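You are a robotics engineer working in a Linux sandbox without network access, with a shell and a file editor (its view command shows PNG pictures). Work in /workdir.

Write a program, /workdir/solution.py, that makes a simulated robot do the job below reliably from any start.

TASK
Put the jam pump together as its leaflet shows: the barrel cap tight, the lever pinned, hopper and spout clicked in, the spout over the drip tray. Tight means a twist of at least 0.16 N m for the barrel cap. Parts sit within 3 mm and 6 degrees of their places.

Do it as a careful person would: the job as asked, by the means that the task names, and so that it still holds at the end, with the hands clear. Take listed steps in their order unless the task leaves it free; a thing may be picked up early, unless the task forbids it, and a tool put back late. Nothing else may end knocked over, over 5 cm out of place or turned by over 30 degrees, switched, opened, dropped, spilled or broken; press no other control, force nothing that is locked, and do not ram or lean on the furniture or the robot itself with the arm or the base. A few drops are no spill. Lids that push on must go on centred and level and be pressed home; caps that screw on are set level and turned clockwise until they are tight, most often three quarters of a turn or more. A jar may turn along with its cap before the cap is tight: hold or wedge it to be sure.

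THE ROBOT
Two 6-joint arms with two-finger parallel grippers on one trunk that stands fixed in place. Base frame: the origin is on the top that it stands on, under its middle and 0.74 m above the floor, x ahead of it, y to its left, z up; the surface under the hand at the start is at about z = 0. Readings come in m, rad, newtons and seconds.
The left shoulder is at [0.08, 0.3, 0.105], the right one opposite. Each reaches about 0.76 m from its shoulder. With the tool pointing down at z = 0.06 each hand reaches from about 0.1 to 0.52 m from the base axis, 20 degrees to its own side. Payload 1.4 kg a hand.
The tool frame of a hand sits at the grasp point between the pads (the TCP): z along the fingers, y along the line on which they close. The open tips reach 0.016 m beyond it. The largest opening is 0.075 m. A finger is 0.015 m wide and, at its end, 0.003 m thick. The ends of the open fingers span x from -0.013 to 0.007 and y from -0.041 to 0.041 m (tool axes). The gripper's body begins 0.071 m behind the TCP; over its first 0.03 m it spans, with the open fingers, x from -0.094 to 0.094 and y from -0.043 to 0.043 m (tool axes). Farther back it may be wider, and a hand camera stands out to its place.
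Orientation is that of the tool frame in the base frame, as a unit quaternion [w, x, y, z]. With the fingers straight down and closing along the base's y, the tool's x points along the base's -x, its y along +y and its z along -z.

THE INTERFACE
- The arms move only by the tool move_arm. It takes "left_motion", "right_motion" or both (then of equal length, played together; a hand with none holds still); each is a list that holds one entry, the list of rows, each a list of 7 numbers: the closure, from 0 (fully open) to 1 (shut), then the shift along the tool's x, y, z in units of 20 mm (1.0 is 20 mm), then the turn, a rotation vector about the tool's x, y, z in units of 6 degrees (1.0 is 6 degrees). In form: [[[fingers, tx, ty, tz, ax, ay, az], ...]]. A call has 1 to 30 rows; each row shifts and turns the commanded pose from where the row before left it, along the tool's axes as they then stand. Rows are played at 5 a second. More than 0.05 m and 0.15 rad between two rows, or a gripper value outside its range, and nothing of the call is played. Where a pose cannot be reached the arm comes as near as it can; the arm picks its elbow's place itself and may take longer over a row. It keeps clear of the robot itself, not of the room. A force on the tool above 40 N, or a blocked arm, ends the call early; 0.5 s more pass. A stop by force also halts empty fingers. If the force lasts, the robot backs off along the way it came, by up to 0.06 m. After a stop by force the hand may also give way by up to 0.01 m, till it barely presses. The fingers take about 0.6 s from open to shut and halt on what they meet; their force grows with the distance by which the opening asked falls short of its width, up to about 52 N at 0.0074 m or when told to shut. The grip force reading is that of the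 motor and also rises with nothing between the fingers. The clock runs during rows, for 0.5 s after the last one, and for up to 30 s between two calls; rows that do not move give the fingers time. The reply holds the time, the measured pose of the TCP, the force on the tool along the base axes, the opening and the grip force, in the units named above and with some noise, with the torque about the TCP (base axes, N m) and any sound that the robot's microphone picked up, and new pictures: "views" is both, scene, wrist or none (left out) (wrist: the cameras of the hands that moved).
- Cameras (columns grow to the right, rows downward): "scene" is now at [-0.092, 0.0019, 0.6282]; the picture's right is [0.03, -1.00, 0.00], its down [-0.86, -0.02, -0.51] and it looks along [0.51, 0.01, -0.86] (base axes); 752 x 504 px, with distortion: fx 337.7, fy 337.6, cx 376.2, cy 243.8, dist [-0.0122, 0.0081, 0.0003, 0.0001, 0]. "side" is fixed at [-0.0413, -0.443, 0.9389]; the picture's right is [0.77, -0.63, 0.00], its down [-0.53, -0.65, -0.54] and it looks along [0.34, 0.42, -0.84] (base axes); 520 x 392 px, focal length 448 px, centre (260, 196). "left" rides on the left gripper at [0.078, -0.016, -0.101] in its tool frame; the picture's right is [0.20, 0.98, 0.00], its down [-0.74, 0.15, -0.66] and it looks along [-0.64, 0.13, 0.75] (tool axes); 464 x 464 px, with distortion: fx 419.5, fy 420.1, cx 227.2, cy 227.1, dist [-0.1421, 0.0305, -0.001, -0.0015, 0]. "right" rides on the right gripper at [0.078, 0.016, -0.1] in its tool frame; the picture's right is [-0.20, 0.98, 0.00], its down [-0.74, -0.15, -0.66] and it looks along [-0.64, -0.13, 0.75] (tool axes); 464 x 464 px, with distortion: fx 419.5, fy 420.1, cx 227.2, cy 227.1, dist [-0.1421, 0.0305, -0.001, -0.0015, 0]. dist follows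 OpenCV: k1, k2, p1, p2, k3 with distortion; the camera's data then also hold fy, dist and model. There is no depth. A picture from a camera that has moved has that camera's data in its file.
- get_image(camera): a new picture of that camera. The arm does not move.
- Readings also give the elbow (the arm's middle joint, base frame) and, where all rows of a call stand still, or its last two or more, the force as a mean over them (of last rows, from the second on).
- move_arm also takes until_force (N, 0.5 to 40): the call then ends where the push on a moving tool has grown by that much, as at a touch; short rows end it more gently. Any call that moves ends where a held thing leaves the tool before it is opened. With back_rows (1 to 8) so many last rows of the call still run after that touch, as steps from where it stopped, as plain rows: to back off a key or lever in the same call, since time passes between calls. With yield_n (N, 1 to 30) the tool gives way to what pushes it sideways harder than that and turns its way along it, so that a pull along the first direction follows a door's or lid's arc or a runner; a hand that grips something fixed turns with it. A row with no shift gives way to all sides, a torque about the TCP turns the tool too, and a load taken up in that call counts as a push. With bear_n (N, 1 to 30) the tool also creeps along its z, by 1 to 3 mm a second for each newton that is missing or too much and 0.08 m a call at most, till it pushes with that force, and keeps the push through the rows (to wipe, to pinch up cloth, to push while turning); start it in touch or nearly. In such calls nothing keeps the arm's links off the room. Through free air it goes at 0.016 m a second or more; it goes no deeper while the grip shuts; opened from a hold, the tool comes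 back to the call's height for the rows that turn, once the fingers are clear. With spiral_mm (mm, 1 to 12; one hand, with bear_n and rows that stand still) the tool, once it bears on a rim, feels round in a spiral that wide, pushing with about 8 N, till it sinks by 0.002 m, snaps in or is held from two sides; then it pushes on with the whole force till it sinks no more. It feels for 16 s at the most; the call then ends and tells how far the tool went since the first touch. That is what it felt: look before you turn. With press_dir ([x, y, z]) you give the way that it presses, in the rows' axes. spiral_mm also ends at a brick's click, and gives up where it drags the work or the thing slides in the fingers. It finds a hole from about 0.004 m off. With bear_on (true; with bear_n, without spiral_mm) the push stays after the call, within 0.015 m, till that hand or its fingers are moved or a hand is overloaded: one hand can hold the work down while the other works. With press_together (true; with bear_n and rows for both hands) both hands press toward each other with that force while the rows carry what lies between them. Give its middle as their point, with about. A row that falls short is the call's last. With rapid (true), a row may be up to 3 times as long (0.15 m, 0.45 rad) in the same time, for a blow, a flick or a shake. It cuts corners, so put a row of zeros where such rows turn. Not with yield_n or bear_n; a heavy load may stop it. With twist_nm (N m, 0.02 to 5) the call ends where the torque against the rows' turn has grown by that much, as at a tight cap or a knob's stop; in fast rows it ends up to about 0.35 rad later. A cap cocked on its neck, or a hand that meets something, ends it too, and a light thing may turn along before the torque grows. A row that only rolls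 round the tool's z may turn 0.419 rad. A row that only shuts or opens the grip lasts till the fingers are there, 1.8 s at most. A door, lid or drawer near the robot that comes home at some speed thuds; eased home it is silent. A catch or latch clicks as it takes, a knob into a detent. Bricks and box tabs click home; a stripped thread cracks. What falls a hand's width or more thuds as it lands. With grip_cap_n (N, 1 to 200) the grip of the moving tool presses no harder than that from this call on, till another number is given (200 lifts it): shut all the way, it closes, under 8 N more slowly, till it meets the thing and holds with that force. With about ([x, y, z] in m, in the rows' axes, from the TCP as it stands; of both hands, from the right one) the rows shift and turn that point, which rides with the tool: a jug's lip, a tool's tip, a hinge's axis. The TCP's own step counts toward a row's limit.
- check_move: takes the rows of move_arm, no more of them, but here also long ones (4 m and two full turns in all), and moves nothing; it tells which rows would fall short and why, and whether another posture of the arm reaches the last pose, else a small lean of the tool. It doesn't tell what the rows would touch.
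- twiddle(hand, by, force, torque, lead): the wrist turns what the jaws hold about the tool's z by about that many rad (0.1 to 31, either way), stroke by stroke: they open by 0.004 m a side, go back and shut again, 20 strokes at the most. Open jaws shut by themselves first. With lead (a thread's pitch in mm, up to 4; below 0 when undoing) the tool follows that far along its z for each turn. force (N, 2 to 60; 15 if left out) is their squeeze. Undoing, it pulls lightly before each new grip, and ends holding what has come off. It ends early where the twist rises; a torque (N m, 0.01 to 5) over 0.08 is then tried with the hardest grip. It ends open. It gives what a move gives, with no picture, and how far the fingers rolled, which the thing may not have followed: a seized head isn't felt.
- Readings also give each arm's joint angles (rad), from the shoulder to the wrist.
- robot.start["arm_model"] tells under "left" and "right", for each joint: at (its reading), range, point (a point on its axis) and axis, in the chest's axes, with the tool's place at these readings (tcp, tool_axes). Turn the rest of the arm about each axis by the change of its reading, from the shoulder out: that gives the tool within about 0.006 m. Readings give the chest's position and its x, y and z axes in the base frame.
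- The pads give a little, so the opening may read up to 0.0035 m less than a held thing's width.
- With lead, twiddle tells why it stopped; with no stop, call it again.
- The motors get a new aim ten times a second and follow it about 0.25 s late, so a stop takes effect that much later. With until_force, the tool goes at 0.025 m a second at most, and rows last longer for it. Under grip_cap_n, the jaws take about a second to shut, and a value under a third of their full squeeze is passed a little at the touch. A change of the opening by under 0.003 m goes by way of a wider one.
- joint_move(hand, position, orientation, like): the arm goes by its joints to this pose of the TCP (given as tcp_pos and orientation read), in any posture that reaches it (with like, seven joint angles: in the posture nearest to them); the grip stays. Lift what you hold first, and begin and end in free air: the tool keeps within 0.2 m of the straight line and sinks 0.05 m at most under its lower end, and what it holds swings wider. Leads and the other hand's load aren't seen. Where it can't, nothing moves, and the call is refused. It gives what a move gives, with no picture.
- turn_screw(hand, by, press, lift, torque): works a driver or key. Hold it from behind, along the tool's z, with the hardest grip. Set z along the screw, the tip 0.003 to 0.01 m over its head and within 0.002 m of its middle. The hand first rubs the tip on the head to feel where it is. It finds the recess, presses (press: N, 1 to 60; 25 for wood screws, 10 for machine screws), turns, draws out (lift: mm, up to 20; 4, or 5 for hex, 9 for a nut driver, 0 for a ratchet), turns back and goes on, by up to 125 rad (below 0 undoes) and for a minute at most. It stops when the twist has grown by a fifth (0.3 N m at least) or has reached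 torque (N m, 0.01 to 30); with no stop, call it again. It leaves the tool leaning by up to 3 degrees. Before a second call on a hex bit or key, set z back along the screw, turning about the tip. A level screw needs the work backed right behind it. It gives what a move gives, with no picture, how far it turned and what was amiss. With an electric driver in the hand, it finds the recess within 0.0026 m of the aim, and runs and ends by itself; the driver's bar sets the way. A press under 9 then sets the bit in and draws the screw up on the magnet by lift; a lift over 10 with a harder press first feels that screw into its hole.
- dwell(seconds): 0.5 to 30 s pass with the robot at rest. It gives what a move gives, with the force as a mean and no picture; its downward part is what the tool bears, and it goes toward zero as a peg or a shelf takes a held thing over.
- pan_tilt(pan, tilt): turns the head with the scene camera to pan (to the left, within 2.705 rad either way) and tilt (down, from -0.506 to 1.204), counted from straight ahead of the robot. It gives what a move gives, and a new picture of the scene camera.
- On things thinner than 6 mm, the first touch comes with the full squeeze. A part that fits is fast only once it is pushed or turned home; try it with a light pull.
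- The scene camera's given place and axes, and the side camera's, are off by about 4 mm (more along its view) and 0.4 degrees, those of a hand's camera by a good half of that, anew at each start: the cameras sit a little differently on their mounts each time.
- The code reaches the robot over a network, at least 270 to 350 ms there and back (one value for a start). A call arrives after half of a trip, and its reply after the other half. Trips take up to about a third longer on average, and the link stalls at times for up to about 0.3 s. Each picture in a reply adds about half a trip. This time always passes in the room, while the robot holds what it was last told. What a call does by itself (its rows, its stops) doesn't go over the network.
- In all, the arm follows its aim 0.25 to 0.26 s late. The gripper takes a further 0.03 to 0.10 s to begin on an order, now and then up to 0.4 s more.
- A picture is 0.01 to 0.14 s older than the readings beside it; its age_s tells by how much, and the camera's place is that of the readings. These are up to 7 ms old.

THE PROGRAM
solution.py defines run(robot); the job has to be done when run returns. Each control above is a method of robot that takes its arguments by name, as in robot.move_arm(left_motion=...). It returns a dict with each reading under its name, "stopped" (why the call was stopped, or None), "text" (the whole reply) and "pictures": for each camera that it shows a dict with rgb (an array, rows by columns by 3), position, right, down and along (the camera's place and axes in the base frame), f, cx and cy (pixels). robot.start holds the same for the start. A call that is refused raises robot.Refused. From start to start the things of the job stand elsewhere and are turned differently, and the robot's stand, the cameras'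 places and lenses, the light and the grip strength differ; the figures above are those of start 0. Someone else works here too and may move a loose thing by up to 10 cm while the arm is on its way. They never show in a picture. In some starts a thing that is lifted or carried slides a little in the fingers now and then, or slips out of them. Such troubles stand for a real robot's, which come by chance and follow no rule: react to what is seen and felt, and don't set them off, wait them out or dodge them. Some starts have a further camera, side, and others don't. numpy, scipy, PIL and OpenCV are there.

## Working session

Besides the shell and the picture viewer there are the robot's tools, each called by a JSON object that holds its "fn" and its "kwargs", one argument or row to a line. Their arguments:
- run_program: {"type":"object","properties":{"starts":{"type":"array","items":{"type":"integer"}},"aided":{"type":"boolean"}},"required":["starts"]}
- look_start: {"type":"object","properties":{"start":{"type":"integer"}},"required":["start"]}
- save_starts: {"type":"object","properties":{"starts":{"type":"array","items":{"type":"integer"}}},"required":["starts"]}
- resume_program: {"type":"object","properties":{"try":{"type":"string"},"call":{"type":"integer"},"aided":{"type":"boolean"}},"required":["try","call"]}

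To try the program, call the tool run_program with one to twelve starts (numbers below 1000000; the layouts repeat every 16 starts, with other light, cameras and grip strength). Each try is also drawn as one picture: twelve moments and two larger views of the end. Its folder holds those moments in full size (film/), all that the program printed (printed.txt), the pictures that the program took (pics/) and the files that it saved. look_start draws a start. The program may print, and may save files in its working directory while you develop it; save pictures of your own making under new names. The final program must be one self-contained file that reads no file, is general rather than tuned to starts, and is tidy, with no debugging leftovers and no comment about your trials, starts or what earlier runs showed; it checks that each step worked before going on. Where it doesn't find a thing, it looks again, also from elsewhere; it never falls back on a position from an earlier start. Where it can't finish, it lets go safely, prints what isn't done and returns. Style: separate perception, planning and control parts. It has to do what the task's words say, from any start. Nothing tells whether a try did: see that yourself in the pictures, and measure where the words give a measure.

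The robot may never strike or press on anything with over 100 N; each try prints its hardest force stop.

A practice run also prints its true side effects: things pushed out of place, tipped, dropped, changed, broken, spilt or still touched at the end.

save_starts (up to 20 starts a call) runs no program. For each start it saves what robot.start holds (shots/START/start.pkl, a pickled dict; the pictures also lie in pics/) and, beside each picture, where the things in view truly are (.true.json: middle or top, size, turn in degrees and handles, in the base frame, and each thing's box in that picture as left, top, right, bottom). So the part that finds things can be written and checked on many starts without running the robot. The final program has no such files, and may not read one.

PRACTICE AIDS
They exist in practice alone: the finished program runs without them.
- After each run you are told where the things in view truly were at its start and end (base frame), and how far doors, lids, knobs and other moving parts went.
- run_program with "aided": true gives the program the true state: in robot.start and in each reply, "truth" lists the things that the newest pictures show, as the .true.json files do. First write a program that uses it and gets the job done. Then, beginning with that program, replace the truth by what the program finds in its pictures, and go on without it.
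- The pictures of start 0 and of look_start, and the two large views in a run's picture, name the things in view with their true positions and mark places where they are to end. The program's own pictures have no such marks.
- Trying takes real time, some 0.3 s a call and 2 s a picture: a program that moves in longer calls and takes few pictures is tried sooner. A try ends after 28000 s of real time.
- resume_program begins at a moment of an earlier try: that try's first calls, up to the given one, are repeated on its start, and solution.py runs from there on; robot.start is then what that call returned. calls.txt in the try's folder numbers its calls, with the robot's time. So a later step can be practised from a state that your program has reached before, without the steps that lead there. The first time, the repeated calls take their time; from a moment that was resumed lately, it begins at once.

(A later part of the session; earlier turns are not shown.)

```bash
cd /workdir; cat src/40_room.py src/42_steps.py
```

```text
# ======================================================================================
# Planning, part 1: clearances and paths
# ======================================================================================

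FAR = 0.095
TRAVEL_CLEARANCE = np.array([0.022, 0.028, 0.02])  # fingers and load, rest of the arm, the robot itself
PARKED = np.array([0.0, -0.5, 1.3, 1.05, 0.0, 0.0])


def surroundings_shape():
    """What bounds the bench, in the leaflet's frame: the wall behind it and the next bench's board."""
    s = Shape()
    s.box(186, 400, -1500, 1500, 0, 1500)
    add_board(s, 400, 1400)
    return s


def side_wall_shape():
    """The limit of the bench to the right of the pump."""
    s = Shape()
    s.box(-1000, 1000, -900, -585, 0, 1500)
    return s


SURROUNDINGS, SIDE_WALL = surroundings_shape(), side_wall_shape()


def upper_arm_shape(frames):
    s = Shape()
    shoulder, elbow, wrist, hand = (frames[k, :3, 3] / MM for k in (1, 2, 3, 5))
    for a, b, radius in ((shoulder * (1, 1, 0), shoulder + 50 * EZ, 60), (shoulder, elbow, 55), (elbow, wrist, 75),
                         (wrist, hand, 90)):
        s.cylinder(a - 25 * unit(b - a), b + 25 * unit(b - a), radius)
    return s


class Room:
    """A snapshot of everything that one arm has to keep clear of; in the doubts there may be a missing part."""

    def __init__(self, belief, hand, clutter, doubts, other_posture=None):
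        self.hand, self.model, self.doubts, self.bodies = hand, belief.arm(hand), doubts, {}
        other = belief.arm(OTHER[hand]).frames(belief.joints[OTHER[hand]] if other_posture is None else other_posture)
        self.add("other arm", upper_arm_shape(other), pose())
        self.add("other hand", gripper_shape(belief.openings[OTHER[hand]]), other[6])
        self.add("stand", STAND, pose())
        for name in belief.things():
            if belief.parents[name] != hand:
                self.add(name, SHAPES[name], belief.where(name))
        if "leaflet" in self.bodies:
            self.add("surroundings", SURROUNDINGS, belief.where("leaflet"))
        if "base" in self.bodies:
            self.add("side wall", SIDE_WALL, pose(belief.where("base")[:3, 3]))
        for k, (shape, frame) in enumerate(clutter):
            self.add(k, shape, frame)

    def add(self, name, shape, frame):
        corners = apply(frame, list(itertools.product(*np.transpose(shape.bounds))))
        self.bodies[name] = shape, inv(frame), corners.min(0) - FAR, corners.max(0) + FAR

    def distance(self, points, skip=()):
        """How far points (..., 3) are from the nearest body, up to FAR."""
        flat = points.reshape(-1, 3)
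        out, (x, y, z) = np.full(len(flat), FAR), np.ascontiguousarray(flat.T)
        for name, (shape, back, low, high) in self.bodies.items():
            near = np.flatnonzero((z < high[2]) & (y > low[1]) & (y < high[1]) & (x > low[0]) & (x < high[0]))
            if len(near) and name not in skip:
                out[near] = np.minimum(out[near], shape.distance(apply(back, flat[near])))
        return out.reshape(points.shape[:-1])

    def own_clearance(self, q, opening):
        """The gap between the hand and the robot's own body, as the robot reckons it."""
        frames = link_frames(self.hand, q)
        centres = arm_spheres(self.hand, frames, opening)
        hand, lower = centres[:, OUTER_SPHERES], centres[:, FOREARM_END:]
        gaps = np.linalg.norm(hand[:, :, None] - lower[:, None], axis=-1) - SPHERE_RADII[FOREARM_END:]
        to_stand = STAND.distance(centres[:, FINGERS_END:FOREARM_END].reshape(-1, 3)).reshape(len(q), -1)
        swing = np.c_[np.cos(q[:, 0]), np.sin(SIDE[self.hand] * q[:, 0])]
        wrist_out = ((frames[:, 5, :2, 3] - arm_root(self.hand)[:2]) * swing).sum(1)
        return np.min([(gaps.min(2) - SPHERE_RADII[OUTER_SPHERES]).min(1), wrist_out - 0.025,
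                       (to_stand - SPHERE_RADII[FINGERS_END:FOREARM_END]).min(1)], 0)

    def clearances(self, q, opening, load=None, skip=(), low=False):
        """For each posture the gaps left to the fingers and their load, to the rest of the arm, and to the robot.

        load holds points in the tool frame. With low, the fingers may come down to the table and touch what is
        named in skip.
        """
        frames = self.model.frames(q)
        centres = arm_spheres(self.hand, frames, opening)
        tips, radii = centres[:, :FINGERS_END], SPHERE_RADII[:FINGERS_END]
        if load is not None:
            carried = load @ frames[:, 6, :3, :3].swapaxes(1, 2) + frames[:, 6, None, :3, 3]
            tips, radii = np.concatenate([tips, carried], 1), np.r_[radii, np.zeros(len(load))]
        fingers = np.minimum(self.distance(tips, skip), FAR if low else tips[..., 2])
        rest = centres[:, FINGERS_END:-3]
        rest = np.minimum(self.distance(rest, ("stand",)), rest[..., 2]) - SPHERE_RADII[FINGERS_END:-3]
        return np.c_[(fingers - radii).min(1), rest.min(1), self.own_clearance(q, opening)]

    def doubt_gaps(self, q, opening):
        """For each posture the gap left to each of the doubts."""
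        gaps = np.zeros((len(q), len(self.doubts)))
        for k, (shape, frame) in enumerate(self.doubts):
            centres = apply(inv(frame), arm_spheres(self.hand, self.model.frames(q), opening)[:, :FOREARM_END])
            distances = shape.distance(centres.reshape(-1, 3)).reshape(len(q), -1)
            gaps[:, k] = (distances - SPHERE_RADII[:FOREARM_END]).min(1)
        return gaps


def sweep(hand, a, b, step):
    """Postures from a to b, such that no part of the hand moves much more than step between two of them."""
    probes = arm_spheres(hand, link_frames(hand, np.linspace(a, b, 9)), 0.0)[:, OUTER_SPHERES]
    length = np.linalg.norm(np.diff(probes, axis=0), axis=-1).max() * 8
    return np.linspace(a, b, int(length / step) + 2)


class PathFinder:
    """Straight joint moves from one posture to another; the ends may be tighter than the way between them."""

    WEIGHTS = np.array([1.0, 1.0, 1.0, 0.6, 0.5, 0.3])

    def __init__(self, room, start, goal, opening, load):
        self.room, self.opening, self.load = room, opening, load
        self.ends = np.array([start, goal])
        self.end_places = self._places(self.ends)
        self.end_gaps = self._gaps(self.ends)
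        self.random, self.share = np.random.default_rng(0), 1.0

    def _places(self, q):
        return arm_spheres(self.room.hand, link_frames(self.room.hand, q), 0.0)[:, OUTER_SPHERES]

    def _gaps(self, q):
        return np.c_[self.room.clearances(q, self.opening, self.load), self.room.doubt_gaps(q, self.opening)]

    def _fine(self, q):
        away = np.linalg.norm(self._places(q)[:, None] - self.end_places, axis=-1).max(-1)
        usual = np.r_[TRAVEL_CLEARANCE * (self.share, self.share, 1), np.full(len(self.room.doubts), 0.02 * self.share)]
        needed = np.minimum((self.end_gaps - 3 * MM + 0.12 * self.share * away[..., None]).min(1), usual)
        return (self._gaps(q) >= needed).all(1)

    def _free(self, a, b):
        q = sweep(self.room.hand, a, b, 0.015)
        return self._fine(q[::4]).all() and self._fine(q).all()

    def _length(self, a, b):
        return np.linalg.norm((a - b) * self.WEIGHTS, axis=-1)

    def _waypoints(self, scatter):
        """Free postures round the way, with the arm more or less drawn up."""
        share, raised = self.random.uniform(0, 1, (2, 120, 1))
        share = np.clip(2 * share - 0.5, 0, 1)
        q = self.ends[0] + share * (self.ends[1] - self.ends[0])
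        q[:, 1:4] += raised ** 2 * (PARKED[1:4] - q[:, 1:4])
        q += self.random.normal(size=q.shape) * scatter * self.random.uniform(0, 1, (len(q), 1)) / self.WEIGHTS ** 0.5
        q = q[joint_margin(q) > 0.08]
        return q[self._fine(q)] if len(q) else q

    def _joined(self, tree, node):
        """A free way to the node from the tree's root, or from one of its two nearest ends; it joins the tree."""
        nearest = sorted(tree[1:], key=lambda way: self._length(way[-1], node))[:2]
        way = next((way + [node] for way in tree[:1] + nearest if self._free(way[-1], node)), None)
        tree += [way] if way else []
        return way

    def _shortened(self, way):
        """The waypoints after the first, without those that can be left out."""
        if len(way) == 1:
            return []
        k = next((k for k in range(len(way) - 1, 1, -1) if self._free(way[0], way[k])), 1)
        return [way[k]] + self._shortened(way[k:])

    def find(self):
        """The waypoints after the start, or None. Ways grow from both ends till they meet, at last with less room."""
        if self._free(*self.ends):
            return [self.ends[1]]
        trees = [[[end]] for end in self.ends]
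        for scatter, self.share in ((0.15, 1), (0.4, 1), (0.8, 1), (0.2, 0.6), (0.5, 0.6), (0.9, 0.5)):
            for node in sorted(self._waypoints(scatter), key=lambda q: self._length(q, self.ends).sum()):
                out, back = (self._joined(tree, node) for tree in trees)
                if out and back:
                    return self._shortened(out + back[-2::-1])
        return None
# ======================================================================================
# Planning, part 2: the leaflet's steps, and the grasps that serve for them
# ======================================================================================

DOWN = np.diag([-1.0, 1.0, -1.0])
PITCHES = np.arange(-20, 46, 5) * DEG
STANDOFF = 0.045


def turns_about(axis, point=(0, 0, 0), count=24):
    middle = pose(np.array(point) * MM)
    return np.array([middle @ turn(axis, 2 * math.pi * k / count) @ inv(middle) for k in range(count)])


ROUND, HALF_TURN, FIXED = turns_about(EZ), turns_about(EZ, count=2), turns_about(EZ, count=1)
ANY_WAY = np.array([spin @ pose(8 * MM * EZ) @ turn(EY, 20 * DEG - pitch) @ pose(-8 * MM * EZ)
                    for spin in ROUND for pitch in PITCHES])


def grasps(point, floor, azimuths=(0,), pitches=PITCHES, worth=(1.0, 1.0)):
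    """Tool poses in a part's frame, with their worth for carrying and for fitting it.

    The fingers point at point and end at the height floor.
    """
    out = []
    for azimuth, pitch in itertools.product(azimuths, pitches):
        axes = rot(EZ * azimuth * DEG) @ rot(-EY * pitch) @ DOWN
        height = floor + 16 * math.cos(pitch) + 7 * abs(math.sin(pitch))
        out.append((pose((point + axes[:, 2] * (height - point[2]) / axes[2, 2]) * MM, axes), worth))
    return out


def seat(place, height):
    return pose(np.array([*place, height]) * MM)


@dataclasses.dataclass
class Step:
    """How one part is held and where it goes; lengths in m, forces in N."""
    name: str
    goal: np.ndarray           # its pose in the base's frame
    entry: float               # how far before the goal it is still free of the pump
    inside: float              # how far before the goal it has surely found its opening
    grasps: list
    width: float               # its width between the pads
    turns: np.ndarray          # the turns that leave it as it lies
    goal_turns: np.ndarray     # the turns that it may have at the goal
    squeeze: float = 20.0
    push: float = 4.0
    spare: float = 0.024       # how much wider than the part the fingers come down
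    way: tuple = (0, 0, -1)    # the direction in which it goes in
    tip: tuple = (0, 0, 0)     # the point of it that meets the pump
    hollow: float = 0.0        # how far the fingers follow it into an opening
    sinks: float = 0.0         # how far beyond the goal it ends, by its weight or on its thread
    sticks: float = 0.006      # how far short of home it may stay when it is let go
    play: float = 0.0          # how far it may end turned about its way, in degrees
    perches: tuple = ()        # poses, from its home, in which it may rest on a rim instead
    clicks: bool = False
    from_above: bool = False   # whether the fingers come straight down however it lies, not along its axis

    @property
    def loose(self):
        return self.width + (0.004 if self.hollow else 0.009)

    @property
    def wide(self):
        return min(self.width + self.spare, FULL_OPENING)

    @property
    def entered(self):
        """How far before the goal it may be let go."""
        return min(self.inside, 0.012)

    @property
    def home(self):
        return shifted(self.goal, self.sinks * np.array(self.way))

    def approach(self, lying):
        return EZ if self.from_above else lying[:3, 2]

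    def misfit(self, placed):
        """How far a pose in the base's frame is short of the goal, beside the way to it, and turned from it."""
        way, off = np.array(self.way), apply(placed, self.tip) - apply(self.goal, self.tip)
        if len(self.goal_turns) > 2:
            angle = math.acos(np.clip(way @ placed[:3, :3] @ way, -1, 1))
        else:
            angle = min(gap(self.goal @ spin, placed)[1] for spin in self.goal_turns)
        return -off @ way, np.linalg.norm(off - (off @ way) * way), angle

    def is_home(self, placed, slack):
        short, beside, angle = self.misfit(placed)
        middle = np.mean(SHAPES[self.name].bounds, 0)
        swung = abs(apply(inv(self.goal) @ placed, middle)[1]) if self.name == "lever" else 0.0
        return max(math.hypot(short + self.sinks, beside) / 0.003, swung / 0.002, angle / (5 * DEG)) < slack

    def seatings(self):
        """Poses at home and on the way there that the part may have been left in, and the covariance round each."""
        way, tip = np.array(self.way, float), pose(self.tip)
        spins = [tip @ turn(way, angle * DEG) @ inv(tip) for angle in {-self.play, 0, self.play}]
        places = [shifted(self.home @ spin, -short * MM * way) for short in range(0, round(self.sticks / MM) + 1, 3)
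                  for spin in spins] + [self.home @ perch for perch in self.perches]
        covariance = spread(0.6 + bool(self.sticks) * np.abs(way), 1.2 + 0.5 * self.play * np.abs(way))
        return np.array(places), adjoint(tip) @ covariance @ adjoint(tip).T

    def has_entered(self, belief):
        """Whether the part is so far in that it may be let go."""
        short, beside, angle = self.misfit(inv(belief.where("base")) @ belief.where(self.name))
        return -self.sinks - 0.01 < short < self.entered and beside < 0.005 and angle < 20 * DEG


TRAY_GRASPS = grasps((0, 47.6, 11), 5, (0, 180), worth=(1.0, 0.4)) + grasps((25.6, 0, 11), 5, (90, -90))
TRAY_PERCHES = [pose(np.array([3.5 * x, 2.7 * y, 3.0]) * MM, rot(np.array([3.6 * y, -6.9 * x, 0]) * DEG))
                for x, y in ((1, 0), (-1, 0), (0, 1), (0, -1))]
LEVER_GRASPS = [grasp for x, worth in ((-55, 1.0), (-85, 0.7), (-30, 0.7), (-118, 0.45))
                for grasp in grasps((x, 0, 10), 3, (0, 180), worth=(worth, worth))]
PIN_GRASPS = grasps((0, -13, 9.5), 2.5, (90,)) + grasps((0, -13, 9.5), 2.5, (-90,), worth=(1.0, 0.7))
LEVER_SHORT = 0.004            # the lever comes down this far before the fork's rear stop
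STEPS = [
    Step("tray", seat(TRAY_BAY, 11), 0.012, 0.003, TRAY_GRASPS, 0.0012, HALF_TURN, HALF_TURN, spare=0.016,
         perches=TRAY_PERCHES),
    Step("ball", seat(NECK, 84), 0.016, 0.0, grasps((0, 0, 8), 2.2, pitches=[20 * DEG]), 0.016, ANY_WAY, ANY_WAY,
         squeeze=10, push=0, hollow=0.009, sinks=0.024, from_above=True),
    Step("cage", seat(NECK, 78), 0.019, 0.009, grasps((0, 0, 24), 16), 0.0118, ROUND, ROUND, hollow=0.005, sticks=0),
    Step("piston", seat(BARREL, 60), 0.057, 0.046, grasps((0, 0, 70), 59), 0.0099, ROUND, ROUND, squeeze=30, push=8,
         sticks=0),
    Step("cap", seat(BARREL, 105), 0.028, 0.0035, grasps((0, 0, 10), 3, pitches=PITCHES[7:13]), 0.0494, ROUND, ROUND,
         squeeze=16, sinks=0.006),
    Step("lever", seat(HINGE, 140), 0.030, 0.015, LEVER_GRASPS, 0.0117, FIXED, FIXED, squeeze=45,
         tip=(-0.01, 0, 0), sticks=0, play=3),
    Step("pin", seat((HINGE[0], -65.8), HINGE_HEIGHT - 9.5), 0.038, 0.028, PIN_GRASPS, 0.0205,
         FIXED, turns_about(EY, (0, 0, 9.5), 36), squeeze=35, push=16, way=(0, 1, 0), tip=(0, 0.03, 0.0095),
         sticks=0.021, play=20),
    Step("spout", seat(SOCKET, 62), 0.0175, 0.0063, grasps((0, 0, 30), 19, (0, 15, -15, 180, 165, -165)), 0.0218,
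         FIXED, FIXED, squeeze=50, push=15, play=8, clicks=True),
    Step("hopper", seat(NECK, 78), 0.020, 0.009, grasps((0, 45, 96), 86, (0, 180)), 0.0042, ROUND, ROUND,
         squeeze=52, push=15, spare=0.014, clicks=True),
    Step("lid", seat(NECK, 175), 0.0115, 0.003, grasps((0, 0, 28), 17), 0.0214, ROUND, ROUND, squeeze=30, push=10),
]
STEP = {step.name: step for step in STEPS}
SPOUT_RESTS = [STEP["spout"].goal @ turn(EZ, angle * DEG)
               for angle in (-30, 30, -50, 50, -70, 70, -90, -105, 140, 160, 180)]

# Where a part can be pinched however it lies: the point, the part's axis there, whether the pads close along that
# axis rather than across it, and the width.
PINCHES = {"tray": [((0, y, 12), EX, True, 0.0518) for y in (-30, 0, 30)],
           "cage": [((0, 0, 2), EZ, False, 0.0348), ((0, 0, 22), EZ, False, 0.0118)],
           "piston": [((0, 0, 8), EZ, False, 0.0258)] + [((0, 0, z), EZ, False, 0.0099) for z in (30, 68)],
           "cap": [((0, 0, 8), EZ, False, 0.0494)],
           "lever": [((x, 0, 9), EZ, True, 0.0177) for x in (-5, -25, -75)]
           + [((x, 0, 9), EX, False, 0.0176) for x in (-115, -140)] + [((-5, 0, 9), EY, True, 0.0117)],
           "pin": [((0, 24, 9.5), EY, False, 0.0078), ((0, -11, 9.5), EY, False, 0.0205)],
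           "spout": [((0, 0, 4), EZ, False, 0.0141), ((-40, 0, 32), EX, False, 0.0069), ((0, 0, 24), EZ, False, 0.022)],
           "hopper": [((0, 0, z), EZ, False, 0.0536) for z in (3, 8)]}


def pinch_steps(step, lying):
    """For each place at which the part can be pinched from above, the step with such grasps."""
    for point, axis, along, width in PINCHES.get(step.name, ()):
        point, axis = apply(lying, np.array(point) * MM) / MM, lying[:3, :3] @ axis
        heading = math.atan2(axis[1], axis[0]) / DEG
        azimuths = heading + np.arange(0, 360, 30 if abs(axis[2]) > 0.9 else 180) + 90 * along
        pinch = dataclasses.replace(step, width=width, spare=0.02, squeeze=35, hollow=0, turns=FIXED, from_above=True)
        fingers = arm_spheres("left", np.tile(np.eye(4), (7, 1, 1)), pinch.wide)[:FINGERS_END]
        tools = [inv(lying) @ tool for tool, _ in grasps(point, max(2.0, point[2] - 11), azimuths, PITCHES[::2])]
        gaps = [(SHAPES[step.name].distance(apply(tool, fingers)) - SPHERE_RADII[:FINGERS_END]).min() for tool in tools]
        pinch.grasps = [(tool, (1, 1)) for tool, room in zip(tools, gaps) if room > 0.004]
        if pinch.grasps and not (along and abs(axis[2]) > 0.4):
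            yield pinch
```

```bash
cd /workdir; cat src/44_planner.py
```

```text
# ======================================================================================
# Planning, part 3: choosing hands, grasps, resting places and views
# ======================================================================================

def lines(tools, direction, distances):
    """Poses (tools, distances, 4, 4) that lie so far along a direction from each tool pose."""
    out = np.repeat(tools[:, None], len(distances), 1)
    out[..., :3, 3] += np.outer(distances, direction)
    return out


def leaned(tools, lean, opening):
    """The tool poses tipped sideways about the fingertips, and raised so that the lower tip is as high as before."""
    out = tools.copy()
    for tool, result in zip(tools, out) if lean else ():
        tips = pose(apply(tool, 0.011 * EZ))
        result[:] = tips @ turn(unit(np.cross(tool[:3, 1], EZ)), lean) @ inv(tips) @ tool
        result[2, 3] += max(0.0, opening / 2 * abs(math.sin(lean)) - MM)
    return out


def together(first, second):
    """The rating of two moves that both have to work."""
    worse = np.minimum(first, second)
    return worse + 0.08 * np.where(worse > 0, np.maximum(first, second), 0)


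@dataclasses.dataclass
class Move:
    """One hand takes a part, unless it holds it already, and carries it to the pump or to a resting place."""
    step: Step
    rating: float = -9.0
    hand: str = None
    turn: np.ndarray = None     # the turn of the part's frame in which the grasp is given
    grasp: np.ndarray = None
    opening: float = 0.0
    lean: float = 0.0
    rest: np.ndarray = None
    meeting: np.ndarray = None  # where the other hand holds the part out
    carries: bool = True

    def tool(self, lying):
        return leaned((lying @ self.turn @ self.grasp)[None], self.lean, self.opening)[0]


class GraspRater:
    """Rates ways of taking and placing a part with one hand; a rating above 0 is feasible, above 1 easy."""

    LEAST = np.array([0.0005, 0.006, 0.014])
    AMPLE = np.array([0.008, 0.026, 0.035])

    def __init__(self, room, step):
        self.room, self.step = room, step

    def rate(self, line, opening):
        q = self.room.model.joints(line)
        rating = np.full(len(line), -9.0)
        margin = (joint_margin(q).min(1) - 0.06) / 0.3
        tips = line[:, 0, 2, 3] + 0.016 * line[:, 0, 2, 2] - opening / 2 * np.abs(line[:, 0, 2, 1])
        able = (margin > 0) & (tips > 0)
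        if able.any():
            gaps = self.room.clearances(q[able].reshape(-1, 6), opening, skip=(self.step.name,), low=True)
            gaps = gaps.reshape(able.sum(), -1, 3).min(1)
            shares = np.minimum(np.c_[(gaps - self.LEAST) / (self.AMPLE - self.LEAST), margin[able]], 1)
            ease = shares.mean(1) - 0.15 * np.abs(q[able, 0, 4:]).sum(1) - 0.5 * np.abs(line[able, 0, 2, 2] + 0.92)
            rating[able] = shares.min(1) * (1 + 0.5 * np.maximum(ease, 0))
        return rating

    def widest(self, tool, away):
        """The widest opening with which the hand can let go at a pose and draw away."""
        line = lines(tool[None], away, (0, 0.3, 0.6))
        openings = () if self.step.hollow else np.linspace(self.step.wide, self.step.loose, 3, endpoint=False)
        return next((opening for opening in openings if self.rate(line, opening)[0] > 0.3), self.step.loose)

    def _best(self, frame, turns, grasp, purpose, rate):
        """For each of the part's grasps, or for the given one, its best rating over the part's turns, and that turn."""
        tools, worths = map(np.array, zip(*(self.step.grasps if grasp is None else [(grasp, (1, 1))])))
        ratings = rate((frame @ turns[None] @ tools[:, None]).reshape(-1, 4, 4)).reshape(len(tools), -1)
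        return np.minimum(ratings.max(1), ratings.max(1) * worths[:, purpose]), turns[ratings.argmax(1)]

    def picks(self, lying, opening, lean=0.0, grasp=None):
        return self._best(lying, self.step.turns, grasp, 0, lambda tools: self.rate(
            lines(leaned(tools, lean, opening), self.step.approach(lying), (0, 0.015, 0.03, STANDOFF)), opening))

    def places(self, base, grasp=None):
        step = self.step
        back = step.hollow + np.array([0, 0.3, 0.6, 1.0]) * (step.entry + 0.03)
        return self._best(base @ step.goal, step.goal_turns, grasp, 1, lambda tools: self.rate(
            lines(tools, -base[:3, :3] @ step.way, back), step.loose))


def hand_gaps(holder, holder_opening, tools, opening):
    """The room between a hand that holds a part and another at each of these poses, on their ways in and out."""
    def room(shape, shape_poses, spheres_opening, sphere_poses):
        centres = arm_spheres("left", np.tile(np.eye(4), (7, 1, 1)), spheres_opening)[:HAND_END]
        relative = np.linalg.inv(shape_poses) @ sphere_poses
        points = centres @ relative[..., :3, :3].swapaxes(-1, -2) + relative[..., None, :3, 3]
        gaps = shape.distance(points.reshape(-1, 3)).reshape(len(tools), -1, HAND_END) - SPHERE_RADII[:HAND_END]
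        return (gaps - 0.008 * (np.arange(HAND_END) >= FINGERS_END)).min((1, 2))

    takers = lines(tools, EZ, (0, 0.02, STANDOFF, 0))
    holders = np.array([holder, holder, holder, holder @ pose(-0.025 * EZ)])
    return np.minimum(room(gripper_shape(holder_opening), holders, opening, takers),
                      room(gripper_shape(opening), takers, holder_opening, holders))


class Planner:
    """Decides on the next move toward a step, from what is believed about the room."""

    def __init__(self, belief):
        self.belief, self.clutter, self.doubts, self.random = belief, [], [], np.random.default_rng(0)

    def room(self, hand, without=(), other_posture=None):
        room = Room(self.belief, hand, self.clutter, self.doubts, other_posture)
        for name in without:
            room.bodies.pop(name, None)
        return room

    @contextlib.contextmanager
    def wary_of(self, missing, upset):
        """Keeps the arms out of wherever the missing parts may be: on the table and, after a mishap, on the pump."""
        heights = {name: np.ptp(SHAPES[name].bounds, axis=0)[2] / MM for name in missing}
        if missing:
            self.doubts.append((Shape(), pose()))
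            self.doubts[-1][0].box(-2000, 2000, -2000, 2000, -500, max(heights.values()))
        for name in upset.intersection(missing):
            on_deck, base = Shape(), self.belief.where("base")
            on_deck.box(-98, 98, -98, 98, 0, DECK_HEIGHT + heights[name])
            self.doubts += [(on_deck, base), (SHAPES[name], base @ STEP[name].home)]
        try:
            yield
        finally:
            self.doubts = []

    def rater(self, hand, step, without=()):
        return GraspRater(self.room(hand, without, PARKED), step)

    def _places(self, step):
        return {hand: self.rater(hand, step, (step.name,)).places(self.belief.where("base"))[0] for hand in HANDS}

    def _takes(self, step, without=()):
        """Rows of each grasp's rating and turn, with hand, opening and lean; awkward ones only where needed."""
        holder, count = self.belief.parents[step.name], len(step.grasps)
        if holder in HANDS:
            return [(np.r_[np.full(count - 1, -9.0), 1.5], np.tile(np.eye(4), (count, 1, 1)), holder, 0.0, 0.0)]
        lying, out, narrow = self.belief.where(step.name), [], step.width + 0.014
        for opening, lean, worth in ((step.wide, 0, 1.0), (narrow, 0, 0.8), (narrow, 9, 0.7), (narrow, -9, 0.7)):
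            if not out or max(row[0].max() for row in out) < worth:
                for hand in HANDS:
                    ratings, turns = self.rater(hand, step, without).picks(lying, opening, lean * DEG)
                    out.append((np.minimum(ratings, worth * ratings), turns, hand, opening, lean * DEG))
        return sorted(out, key=lambda row: -row[0].max())

    @staticmethod
    def _choose(step, takes, onward, rest=None):
        """The best of the takes, given for each hand how well each grasp serves afterwards."""
        best = Move(step)
        for ratings, turns, hand, opening, lean in takes:
            ratings = together(ratings, onward[hand])
            k = ratings.argmax()
            if ratings[k] > best.rating:
                best = Move(step, ratings[k], hand, turns[k], step.grasps[k][0], opening, lean, rest)
        return best

    def _spots(self, step, hand, away_from=None, lies=np.eye(4), yaws=None):
        """Poses in which a part may lie on free spots of the table, the roomiest and handiest first."""
        room, cloud = self.room(hand, (step.name, "other arm", "other hand")), apply(lies, SHAPES[step.name].cloud)
        spots = np.array([(x, y, 0.012) for x in np.arange(0.13, 0.48, 0.02) for y in np.arange(-0.56, 0.57, 0.02)])
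        free = room.distance(spots) - min(0.04, np.ptp(cloud[:, :2], axis=0).min() / 2)
        reach = np.array([np.linalg.norm(spots - arm_root(h), axis=1) for h in (hand, OTHER[hand])])
        score = np.minimum(free, 0.06) - 0.3 * np.abs(reach[0] - 0.32) - 0.1 * np.abs(reach[1] - 0.32)
        if away_from is not None:
            score -= np.linalg.norm(spots - away_from, axis=1) < 0.2
        middle = pose(-(cloud.min(0) + cloud.max(0)) / 2 * (1, 1, 0))
        for _ in range(8):
            x, y, _ = spot = spots[score.argmax()]
            score[np.linalg.norm(spots - spot, axis=1) < 0.06] = -9
            for yaw in np.arange(1 if len(step.turns) > 2 else 12 // len(step.turns)) if yaws is None else yaws:
                frame = flat_pose(x, y, yaw * math.pi / 6) @ middle
                if room.distance(apply(frame, cloud)).min() > 0.022:
                    yield frame @ lies

    def resting_places(self, step, hand, away_from=None):
        """Where a part can wait for another grasp; the top-heavy spout rests in its socket."""
        if step.name == "spout":
            return self.belief.where("base") @ np.array(SPOUT_RESTS)
        return self._spots(step, hand, away_from)

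    def _by_way_of_rest(self, step, takes, away_from=None):
        """The best move to a resting place from which the part can go to the pump, if need be by a second one."""
        raters, best, rests = [self.rater(hand, step, (step.name,)) for hand in HANDS], Move(step), []
        places = np.array(list(self._places(step).values()))

        def option(rest, there, onward):
            move = self._choose(step, takes, dict(zip(HANDS, there)), rest)
            move.rating = float(together(move.rating, onward))
            return max(best, move, key=lambda choice: choice.rating)

        for rest in self.resting_places(step, takes[0][2], away_from):
            there = np.array([rater.picks(rest, step.wide)[0] for rater in raters])
            rests.append((rest, there, together(there, places).max()))
            best = option(*rests[-1])
            if best.rating > min(takes[0][0].max(), 1.2) + 0.1:
                break
        for rest, there, _ in rests if best.rating < 0.15 else ():
            best = option(rest, there, 0.5 * max(min(together(there, then).max(), onward) for _, then, onward in rests))
        return best

    def _onward(self, step, hand):
        """How well each grasp serves to bring the part to the pump, or else to a resting place."""
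        rater = self.rater(hand, step, (step.name,))
        resting = [rater.picks(rest, step.loose)[0] for rest in itertools.islice(self.resting_places(step, hand), 12)]
        return np.max([rater.places(self.belief.where("base"))[0], *0.3 * np.array(resting)], 0)

    def _handover(self, step, giver, hold, width, onward):
        """The best way for the other hand to take over a part that the giver holds with the grasp hold."""
        taker, giver_model = OTHER[giver], self.belief.arm(giver)
        takes = [(spin, grasp, rating) for spin in step.turns[::2] for (grasp, _), rating in zip(step.grasps, onward)]
        turns, grasps_, onward = map(np.array, zip(*takes))
        ratings = np.minimum(onward, (hand_gaps(hold, width + 0.012, turns @ grasps_, step.wide) - 0.002) / 0.012)
        kept = np.argsort(-ratings * self.random.uniform(0.7, 1, len(ratings)))[:30]
        middles = self.random.uniform((0.16, -0.16, 0.16), (0.42, 0.16, 0.36), (6000, 3))
        tools = np.tile(np.eye(4), (len(middles), 1, 1))
        tools[:, :3, :3], tools[:, :3, 3] = Rotation.random(len(middles), self.random).as_matrix(), middles
        q = giver_model.joints(tools)
        fine = (joint_margin(q) > 0.25) & (joint_margin(giver_model.joints(tools @ pose(-STANDOFF * EZ))) > 0.15)
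        fine[fine] = (self.room(giver, (step.name,), PARKED).clearances(q[fine], width) > (0.07, 0.04, 0.03)).all(1)
        meetings, q = tools[fine] @ inv(hold), q[fine]
        margins = joint_margin(self.belief.arm(taker).joints(meetings[:, None] @ (turns @ grasps_)[kept]))
        promise = np.minimum(margins / 0.4, ratings[kept]) + 0.2 * np.minimum(margins, 0.6) - meetings[:, None, 2, 3]
        best = Move(step)
        for m in np.argsort(-promise.max(1))[:25]:
            k = kept[promise[m].argmax()]
            rater = GraspRater(self.room(taker, (step.name, "other hand"), q[m]), step)
            line = lines((meetings[m] @ turns[k] @ grasps_[k])[None], meetings[m][:3, 2], (0, STANDOFF / 2, STANDOFF))
            rating = float(together(rater.rate(line, step.wide)[0], ratings[k])) - 0.3 * meetings[m][2, 3]
            if rating > best.rating:
                best = Move(step, rating, taker, turns[k], grasps_[k], step.wide, meeting=meetings[m], carries=False)
        return best

    def _pinch(self, step):
        """The best pinch of a part from which the other hand can take it over, or else it can be laid elsewhere."""
        options, best = [], Move(step)
        for pinch in pinch_steps(step, self.belief.where(step.name)):
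            for ratings, turns, hand, opening, lean in self._takes(pinch)[:3]:
                options += [Move(pinch, ratings[k], hand, turns[k], pinch.grasps[k][0], opening, lean, carries=False)
                            for k in np.argsort(-ratings)[:2] if ratings[k] > 0]
        onward = {hand: self._onward(step, OTHER[hand]) for hand in {move.hand for move in options}}
        for move in sorted(options, key=lambda option: -option.rating)[:14]:
            if move.rating > best.rating + 0.2:
                across = self._handover(step, move.hand, move.grasp, move.step.width, onward[move.hand])
                move.rating = max(min(move.rating, across.rating), 0.1 * move.rating)
                best = max(best, move, key=lambda choice: choice.rating)
        return best

    def _as_held(self, step):
        """The step with the present grasp as the last of its grasps, if a hand holds the part."""
        if self.belief.parents[step.name] not in HANDS:
            return step
        return dataclasses.replace(step, grasps=step.grasps + [(inv(self.belief.local(step.name)), (1, 1))])

    def _reach(self, step, without=()):
        """How well the part can be picked up: with its usual grasps if it stands, else in any way."""
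        lying = self.belief.where(step.name)
        pinches = pinch_steps(step, lying) if tilt_of(lying) > 25 * DEG else ()
        return max(self._takes(each, without)[0][0].max() for each in (step, *pinches))

    def _clearing(self, step):
        """A move that takes away a neighbour which keeps the fingers from the part, or None."""
        reach, here = self._reach(step), self.belief.where(step.name)[:3, 3]
        for other in self.belief.things() if reach < 0.25 else ():
            if other in STEP and other not in (step.name, "spout") and self.belief.parents[other] is None \
                    and np.linalg.norm(self.belief.where(other)[:3, 3] - here) < 0.2 \
                    and self._reach(step, (other,)) > max(reach, 0) + 0.25:
                aside = self.put_aside(STEP[other], here)
                if aside.rating > 0.2:
                    return aside
        return None

    def put_aside(self, step, away_from=None):
        step = self._as_held(step)
        return self._by_way_of_rest(step, self._takes(step), away_from)

    def hand_over(self, step):
        giver = self.belief.parents[step.name]
        return self._handover(step, giver, inv(self.belief.local(step.name)), self.belief.openings[giver],
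                              self._onward(step, OTHER[giver]))

    def set_down(self, step):
        """A move that lays the held part on the table in whichever way its grasp allows."""
        hand, hold, best = self.belief.parents[step.name], inv(self.belief.local(step.name)), Move(step)
        held = dataclasses.replace(step, width=self.belief.openings[hand], hollow=0, turns=FIXED, from_above=True)
        rater = self.rater(hand, held, (step.name,))
        lies = min([pose(), *TOPPLED[step.name]], key=lambda frame: (frame @ hold)[2, 2] + abs((frame @ hold)[2, 1]))
        for rest in self._spots(step, hand, None, lies, self.random.permutation(12)):
            rating = rater.picks(rest, held.wide, grasp=hold)[0][0]
            if rating > best.rating:
                best = Move(held, rating, hand, rest=rest, carries=False)
            if rating > 0.9:
                break
        return best

    def next_move(self, step):
        """The part goes straight to the pump if it can, else by way of a rest, or what blocks it is moved."""
        is_loose = self.belief.parents[step.name] is None
        clearing = is_loose and self._clearing(step)
        if clearing:
            return clearing
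        held = self._as_held(step)
        takes = self._takes(held)
        best = self._choose(held, takes, self._places(held))
        if best.rating < 0.45 and takes[0][0].max() > 0:
            resting = self._by_way_of_rest(held, takes)
            best = resting if resting.rating > best.rating + 0.25 or best.rating <= 0 else best
        if best.rating < 0.1 and is_loose:
            best = max(best, self._pinch(step), key=lambda choice: choice.rating)
        return best

    def views(self, hand, target, nearest, farthest, lowest=0.3):
        """Free postures in which the hand's camera looks at a point from such a distance and at least so steeply."""
        room, cameras = self.room(hand, other_posture=PARKED), []
        heading = math.atan2(*(target - arm_root(hand))[1::-1])
        for distance, elevation, side, roll, nod in self.random.uniform(
                (nearest, lowest, -1.8, -1.2, 0.0), (farthest, 1.5, 1.8, 1.2, 0.25), (1500, 5)):
            axes = rot(EZ * (heading + side)) @ rot(EY * (elevation + math.pi / 2))
            cameras.append(pose(target - distance * axes[:, 2], axes @ rot(EZ * (math.pi / 2 + roll)) @ rot(-EX * nod)))
        q = room.model.joints(np.array(cameras) @ inv(self.belief.local(hand + " camera")))
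        q = q[joint_margin(q) > 0.12]
        if not len(q):
            return q
        clear = (room.clearances(q, FULL_OPENING) > (0.035, 0.04, 0.022)).all(1)
        return q[clear & (room.doubt_gaps(q, FULL_OPENING) > 0.035).all(1)]
```

```bash
cd /workdir; cat src/50_arms.py
```

```text
# ======================================================================================
# Control, part 1: moving the soft arms
# ======================================================================================

ROW_SHIFT, ROW_TURN, MOST_ROWS = 0.02, 6 * DEG, 30
READING_ZERO = np.array([0, 0, 0, 0, math.pi / 2, 0])
PLAY = np.array([0.17, 0.25, 0.35, 0.2, 0.2, 0.18]) * DEG


class Trouble(Exception):
    """A move did not go as planned; the step is begun again from a fresh look."""


def joints_of(reply, hand):
    """The joint readings, made finer by the reading of the tool's pose."""
    q = np.delete(reply[hand + "_joint angles"], 2) - READING_ZERO
    frames = link_frames(hand, q)
    axes = Rotation.from_quat(np.roll(reply[hand + "_orientation"], -1)).as_matrix()
    miss = np.r_[reply[hand + "_tcp_pos"] - frames[6, :3, 3], rotvec(axes @ frames[6, :3, :3].T)]
    jacobian = arm_jacobian(hand, frames, frames[6, :3, 3])
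    weighted = jacobian.T * np.repeat([15.0, 1.4], 3) ** 2
    return q + np.linalg.solve(weighted @ jacobian + np.eye(6), weighted @ miss)


def eased(count):
    """Shares of a way that start and end gently."""
    share = np.arange(1, count + 1) / count
    return share - 0.7 * np.sin(2 * math.pi * share) / (2 * math.pi)


class Lag:
    """Learns by how much each joint stays behind its aim: a sag, and a play that depends on the direction."""

    def __init__(self):
        self.mean = np.c_[np.zeros(6), PLAY]
        self.covariance = np.array([np.diag([0.1 * DEG, 0.3 * play]) ** 2 for play in PLAY])

    def lead(self, direction):
        return self.mean[:, 0] + self.mean[:, 1] * direction

    def unload(self):
        self.mean[:, 0], self.covariance[:, 0, 1], self.covariance[:, 1, 0] = 0, 0, 0
        self.covariance[:, 0, 0] = (0.08 * DEG) ** 2

    def unsettle(self, amount):
        self.covariance[:, 0, 0] += amount ** 2

    def learn(self, direction, behind):
        for joint in np.flatnonzero(direction):
            row = np.array([1.0, direction[joint]])
            cross = self.covariance[joint] @ row
            gain = cross / (row @ cross + (0.06 * DEG) ** 2)
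            self.mean[joint] += gain * np.clip(behind[joint] - row @ self.mean[joint], -DEG, DEG)
            self.covariance[joint] -= np.outer(gain, cross)
        self.mean[:, 1] = np.clip(self.mean[:, 1], 0.2 * PLAY, 2.5 * PLAY)
        self.covariance += np.diag([0.03 * DEG, 0.01 * DEG]) ** 2


class Arm:
    """One arm: keeps track of the commanded pose and turns joint aims into rows."""

    def __init__(self, link, hand):
        self.link, self.belief, self.hand = link, link.belief, hand
        self.aim, self.closure, self.lag = self.q.copy(), 0.0, Lag()
        self.least_width = None     # while it holds something: the opening under which that is gone
        self.way_out = None         # while it is in a tight place: the shift that frees it

    @property
    def q(self):
        return self.belief.joints[self.hand]

    @property
    def model(self):
        return self.belief.arm(self.hand)

    @property
    def tool(self):
        return self.belief.where(self.hand)

    @property
    def width(self):
        return self.belief.openings[self.hand]

    @property
    def grips(self):
        return self.least_width is not None and self.width > self.least_width

    @property
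    def twist(self):
        """The torque with which the hand turns something clockwise, seen from above."""
        return self.link.reply[self.hand + "_ft_torque"][2]

    def _steps(self, aims):
        poses = forward(self.hand, np.array([self.aim, *aims]))
        return np.array([log6(inv(a) @ b) for a, b in zip(poses, poses[1:])])

    def play(self, aims, **options):
        """Plays one row for each aim; returns why it stopped early, or None."""
        for first in range(0, len(aims), MOST_ROWS):
            part = aims[first:first + MOST_ROWS]
            steps = self._steps(part) / np.repeat([ROW_SHIFT, ROW_TURN], 3)
            rows = [[self.closure, *map(float, step)] for step in steps]
            reply = self.link.call("move_arm", **{self.hand + "_motion": [rows]}, **options)
            stop = reply["stopped"] or ("out of reach" in reply["text"] and "out of reach")
            self.aim = (self.q if stop else part[-1]).copy()
            if self.least_width is not None and (not self.grips or "left the tool" in reply["text"]):
                self.least_width = None
                raise Trouble(f"the {self.belief.held(self.hand)} slipped out of the {self.hand} hand")
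            if stop:
                return stop
        return None

    def move(self, aims):
        """Plays the aims, with further rows where they lie too far apart."""
        steps, fine = self._steps(aims), []
        for a, b, step in zip([self.aim, *aims], aims, steps):
            count = 1 + int(max(np.linalg.norm(step[:3]) / 0.045, np.linalg.norm(step[3:]) / 0.135))
            fine += list(np.linspace(a, b, count + 1)[1:])
        stop = self.play(fine)
        if stop:
            raise Trouble(f"the {self.hand} arm was stopped: {stop}")

    def follow(self, waypoints):
        for goal in waypoints:
            steps = self._steps(np.linspace(self.aim, goal, 11)[1:])
            size = np.maximum(np.linalg.norm(steps[:, :3], axis=1) / 0.026, np.linalg.norm(steps[:, 3:], axis=1) / 0.08)
            start, end = self.aim, goal + self.lag.lead(0)
            self.move([start + share * (end - start) for share in eased(int(size.sum()) + 2)])
        self.lag.unsettle(0.08 * DEG)

    def anchor(self):
        """Names the aim outright, in free air; the sum of many rows drifts from it by millimetres."""
        tool = forward(self.hand, self.aim)
        with contextlib.suppress(Trouble):
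            self.link.call("joint_move", hand=self.hand, position=tool[:3, 3].tolist(),
                           orientation=np.roll(Rotation.from_matrix(tool[:3, :3]).as_quat(), 1).tolist(),
                           like=np.insert(self.aim + READING_ZERO, 2, 0).tolist())

    def _leads(self, goals):
        """Aims that take the joints through these readings in spite of their play, and each joint's last direction."""
        reached, lead, direction, aims = self.q, self.aim - self.q, np.zeros(6), []
        lead = np.clip(lead, self.lag.lead(-1), self.lag.lead(1))
        for goal in goals:
            moves = np.abs(goal - reached) > 0.045 * DEG
            direction = np.where(moves, np.sign(goal - reached), direction)
            reached, lead = np.where(moves, goal, reached), np.where(moves, self.lag.lead(direction), lead)
            aims.append(reached + lead)
        return aims, direction

    def _joints(self, tools, load=0.0):
        q = self.model.joints(np.array(tools), load)
        if joint_margin(q).min() < 0.01:
            raise Trouble(f"the {self.hand} arm does not reach")
        return q

    def glide(self, tool, step=0.008):
        """Moves the tool along a straight line to a true pose, in free air."""
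        distance, angle = gap(self.tool, tool)
        shares = eased(1 + int(max(distance / step, angle / 0.04)))
        aims, direction = self._leads(self._joints([blend(self.tool, tool, share) for share in shares]))
        before = self.q
        self.move(aims + aims[-1:])
        self.lag.learn(direction * (np.abs(self.q - before) < 6 * DEG), self.aim - self.q)

    def withdraw(self):
        """Leaves a tight place by the way out, tipping the tool outward where the arm would not reach otherwise."""
        if self.way_out is None:
            return
        tool, way, self.way_out = self.tool, self.way_out, None
        across = unit(np.cross(tool[:3, 3] - arm_root(self.hand), EZ))
        for share, angle in itertools.product((1, 0.7, 0.4), np.r_[0:50:5, -5:-25:-5] * DEG):
            end = pose(tool[:3, 3] + share * way, rot(across * angle) @ tool[:3, :3])
            q = self.model.joints(np.array([blend(tool, end, part) for part in np.linspace(0.1, 1, 10)]))
            if joint_margin(q).min() > 0.02:
                self.glide(end, 0.012)
                return

    def miss(self, tool, point, way):
        """How far a point of the tool frame is from where the pose puts it; along way that counts for little."""
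        off = apply(self.tool, point) - apply(tool, point)
        return np.linalg.norm(off - 0.7 * (off @ way) * way)

    def settle(self, tool, point=np.zeros(3), way=np.zeros(3), tolerance=0.5 * MM):
        for tries in range(5):
            if self.miss(tool, point, way) < tolerance * (1 + 0.2 * tries) and gap(self.tool, tool)[1] < 0.01:
                return
            self.glide(tool)

    def _load(self, q, point, force, torque=np.zeros(3)):
        """The joint torques that make the tool push at a point of its frame, and twist."""
        frames = self.model.frames(q)
        return arm_jacobian(self.hand, frames, apply(frames[6], point)).T @ np.r_[force, torque]

    def sweep(self, tools, point, force, **options):
        """Takes the tool through true poses, one a row, pushing all the while; returns why it stopped, or None."""
        goals = self._joints(tools)
        loads = np.array([self._load(q, point, force) for q in goals])
        aims, _ = self._leads(self._joints(tools, -loads))
        return self.play(list(aims + loads / STIFFNESS), **options)

    def bear(self, tool, point, force, torque=np.zeros(3)):
        """Aims at a pose while pushing with a force at a point of the tool frame; returns the pose that it gets to."""
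        load = self._load(self.q, point, force, torque)
        goal = self._joints([tool], -load)[0]
        direction = np.sign(goal - self.q) * (np.abs(goal - self.q) > 0.045 * DEG)
        aim = goal + self.lag.lead(direction) + load / STIFFNESS
        count = 1 + int(np.abs(aim - self.aim).max() / 0.03)
        self.move(list(np.linspace(self.aim, aim, count + 1)[1:]))
        return self.model.tool(self.q, -load)

    def relax(self):
        """Takes the strain out of the arm where it stands."""
        for _ in range(3):
            rest = self.q + self.lag.lead(0)
            if (np.abs(self.aim - rest) < 1.3 * PLAY).all():
                return
            self.move(list(np.linspace(self.aim, rest, 2 + int(np.abs(self.aim - rest).max() / 0.03))[1:]))

    def open(self, width):
        self.closure, self.least_width = float(np.clip(1 - width / FULL_OPENING, 0, 1)), None
        self.play([self.aim] * 2)
        self.lag.unload()

    def shut(self, force, width):
        """Closes the fingers; returns whether they hold something of about that width."""
        self.closure = 1.0
        self.play([self.aim] * 4, grip_cap_n=float(force))
        self.lag.unsettle(0.3 * DEG)
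        if max(width - 0.0045, 0.0008) < self.width < width + 0.003:
            self.least_width = 0.45 * self.width
        return self.grips

    def look(self):
        """A picture from the hand's camera, taken at rest, with the fingers masked."""
        self.play([self.aim], views="wrist")
        picture = Picture(self.link.reply["pictures"][self.hand], self.hand + " camera")
        picture.blocked = gripper_mask(picture, self.belief.local(picture.camera), self.width)
        return picture


class Link:
    """Passes calls on to the robot, hands the readings to the belief and listens for catches."""

    def __init__(self, robot, belief):
        self.robot, self.belief, self.catch = robot, belief, None
        self._take(robot.start)
        self.arms = {hand: Arm(self, hand) for hand in HANDS}

    def _take(self, reply):
        self.reply = reply
        for sound in re.findall(r"snap|click|pop", " ".join(re.findall(r"heard:.*", reply["text"]))):
            self.catch = "open" if sound == "pop" else "shut"
        for hand in HANDS:
            self.belief.read(hand, joints_of(reply, hand))
            self.belief.openings[hand] = reply[hand + "_width"]

    def call(self, control, **arguments):
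        try:
            self._take(getattr(self.robot, control)(**arguments))
        except self.robot.Refused as refusal:
            raise Trouble(f"the robot refused a call: {refusal}") from refusal
        return self.reply
```

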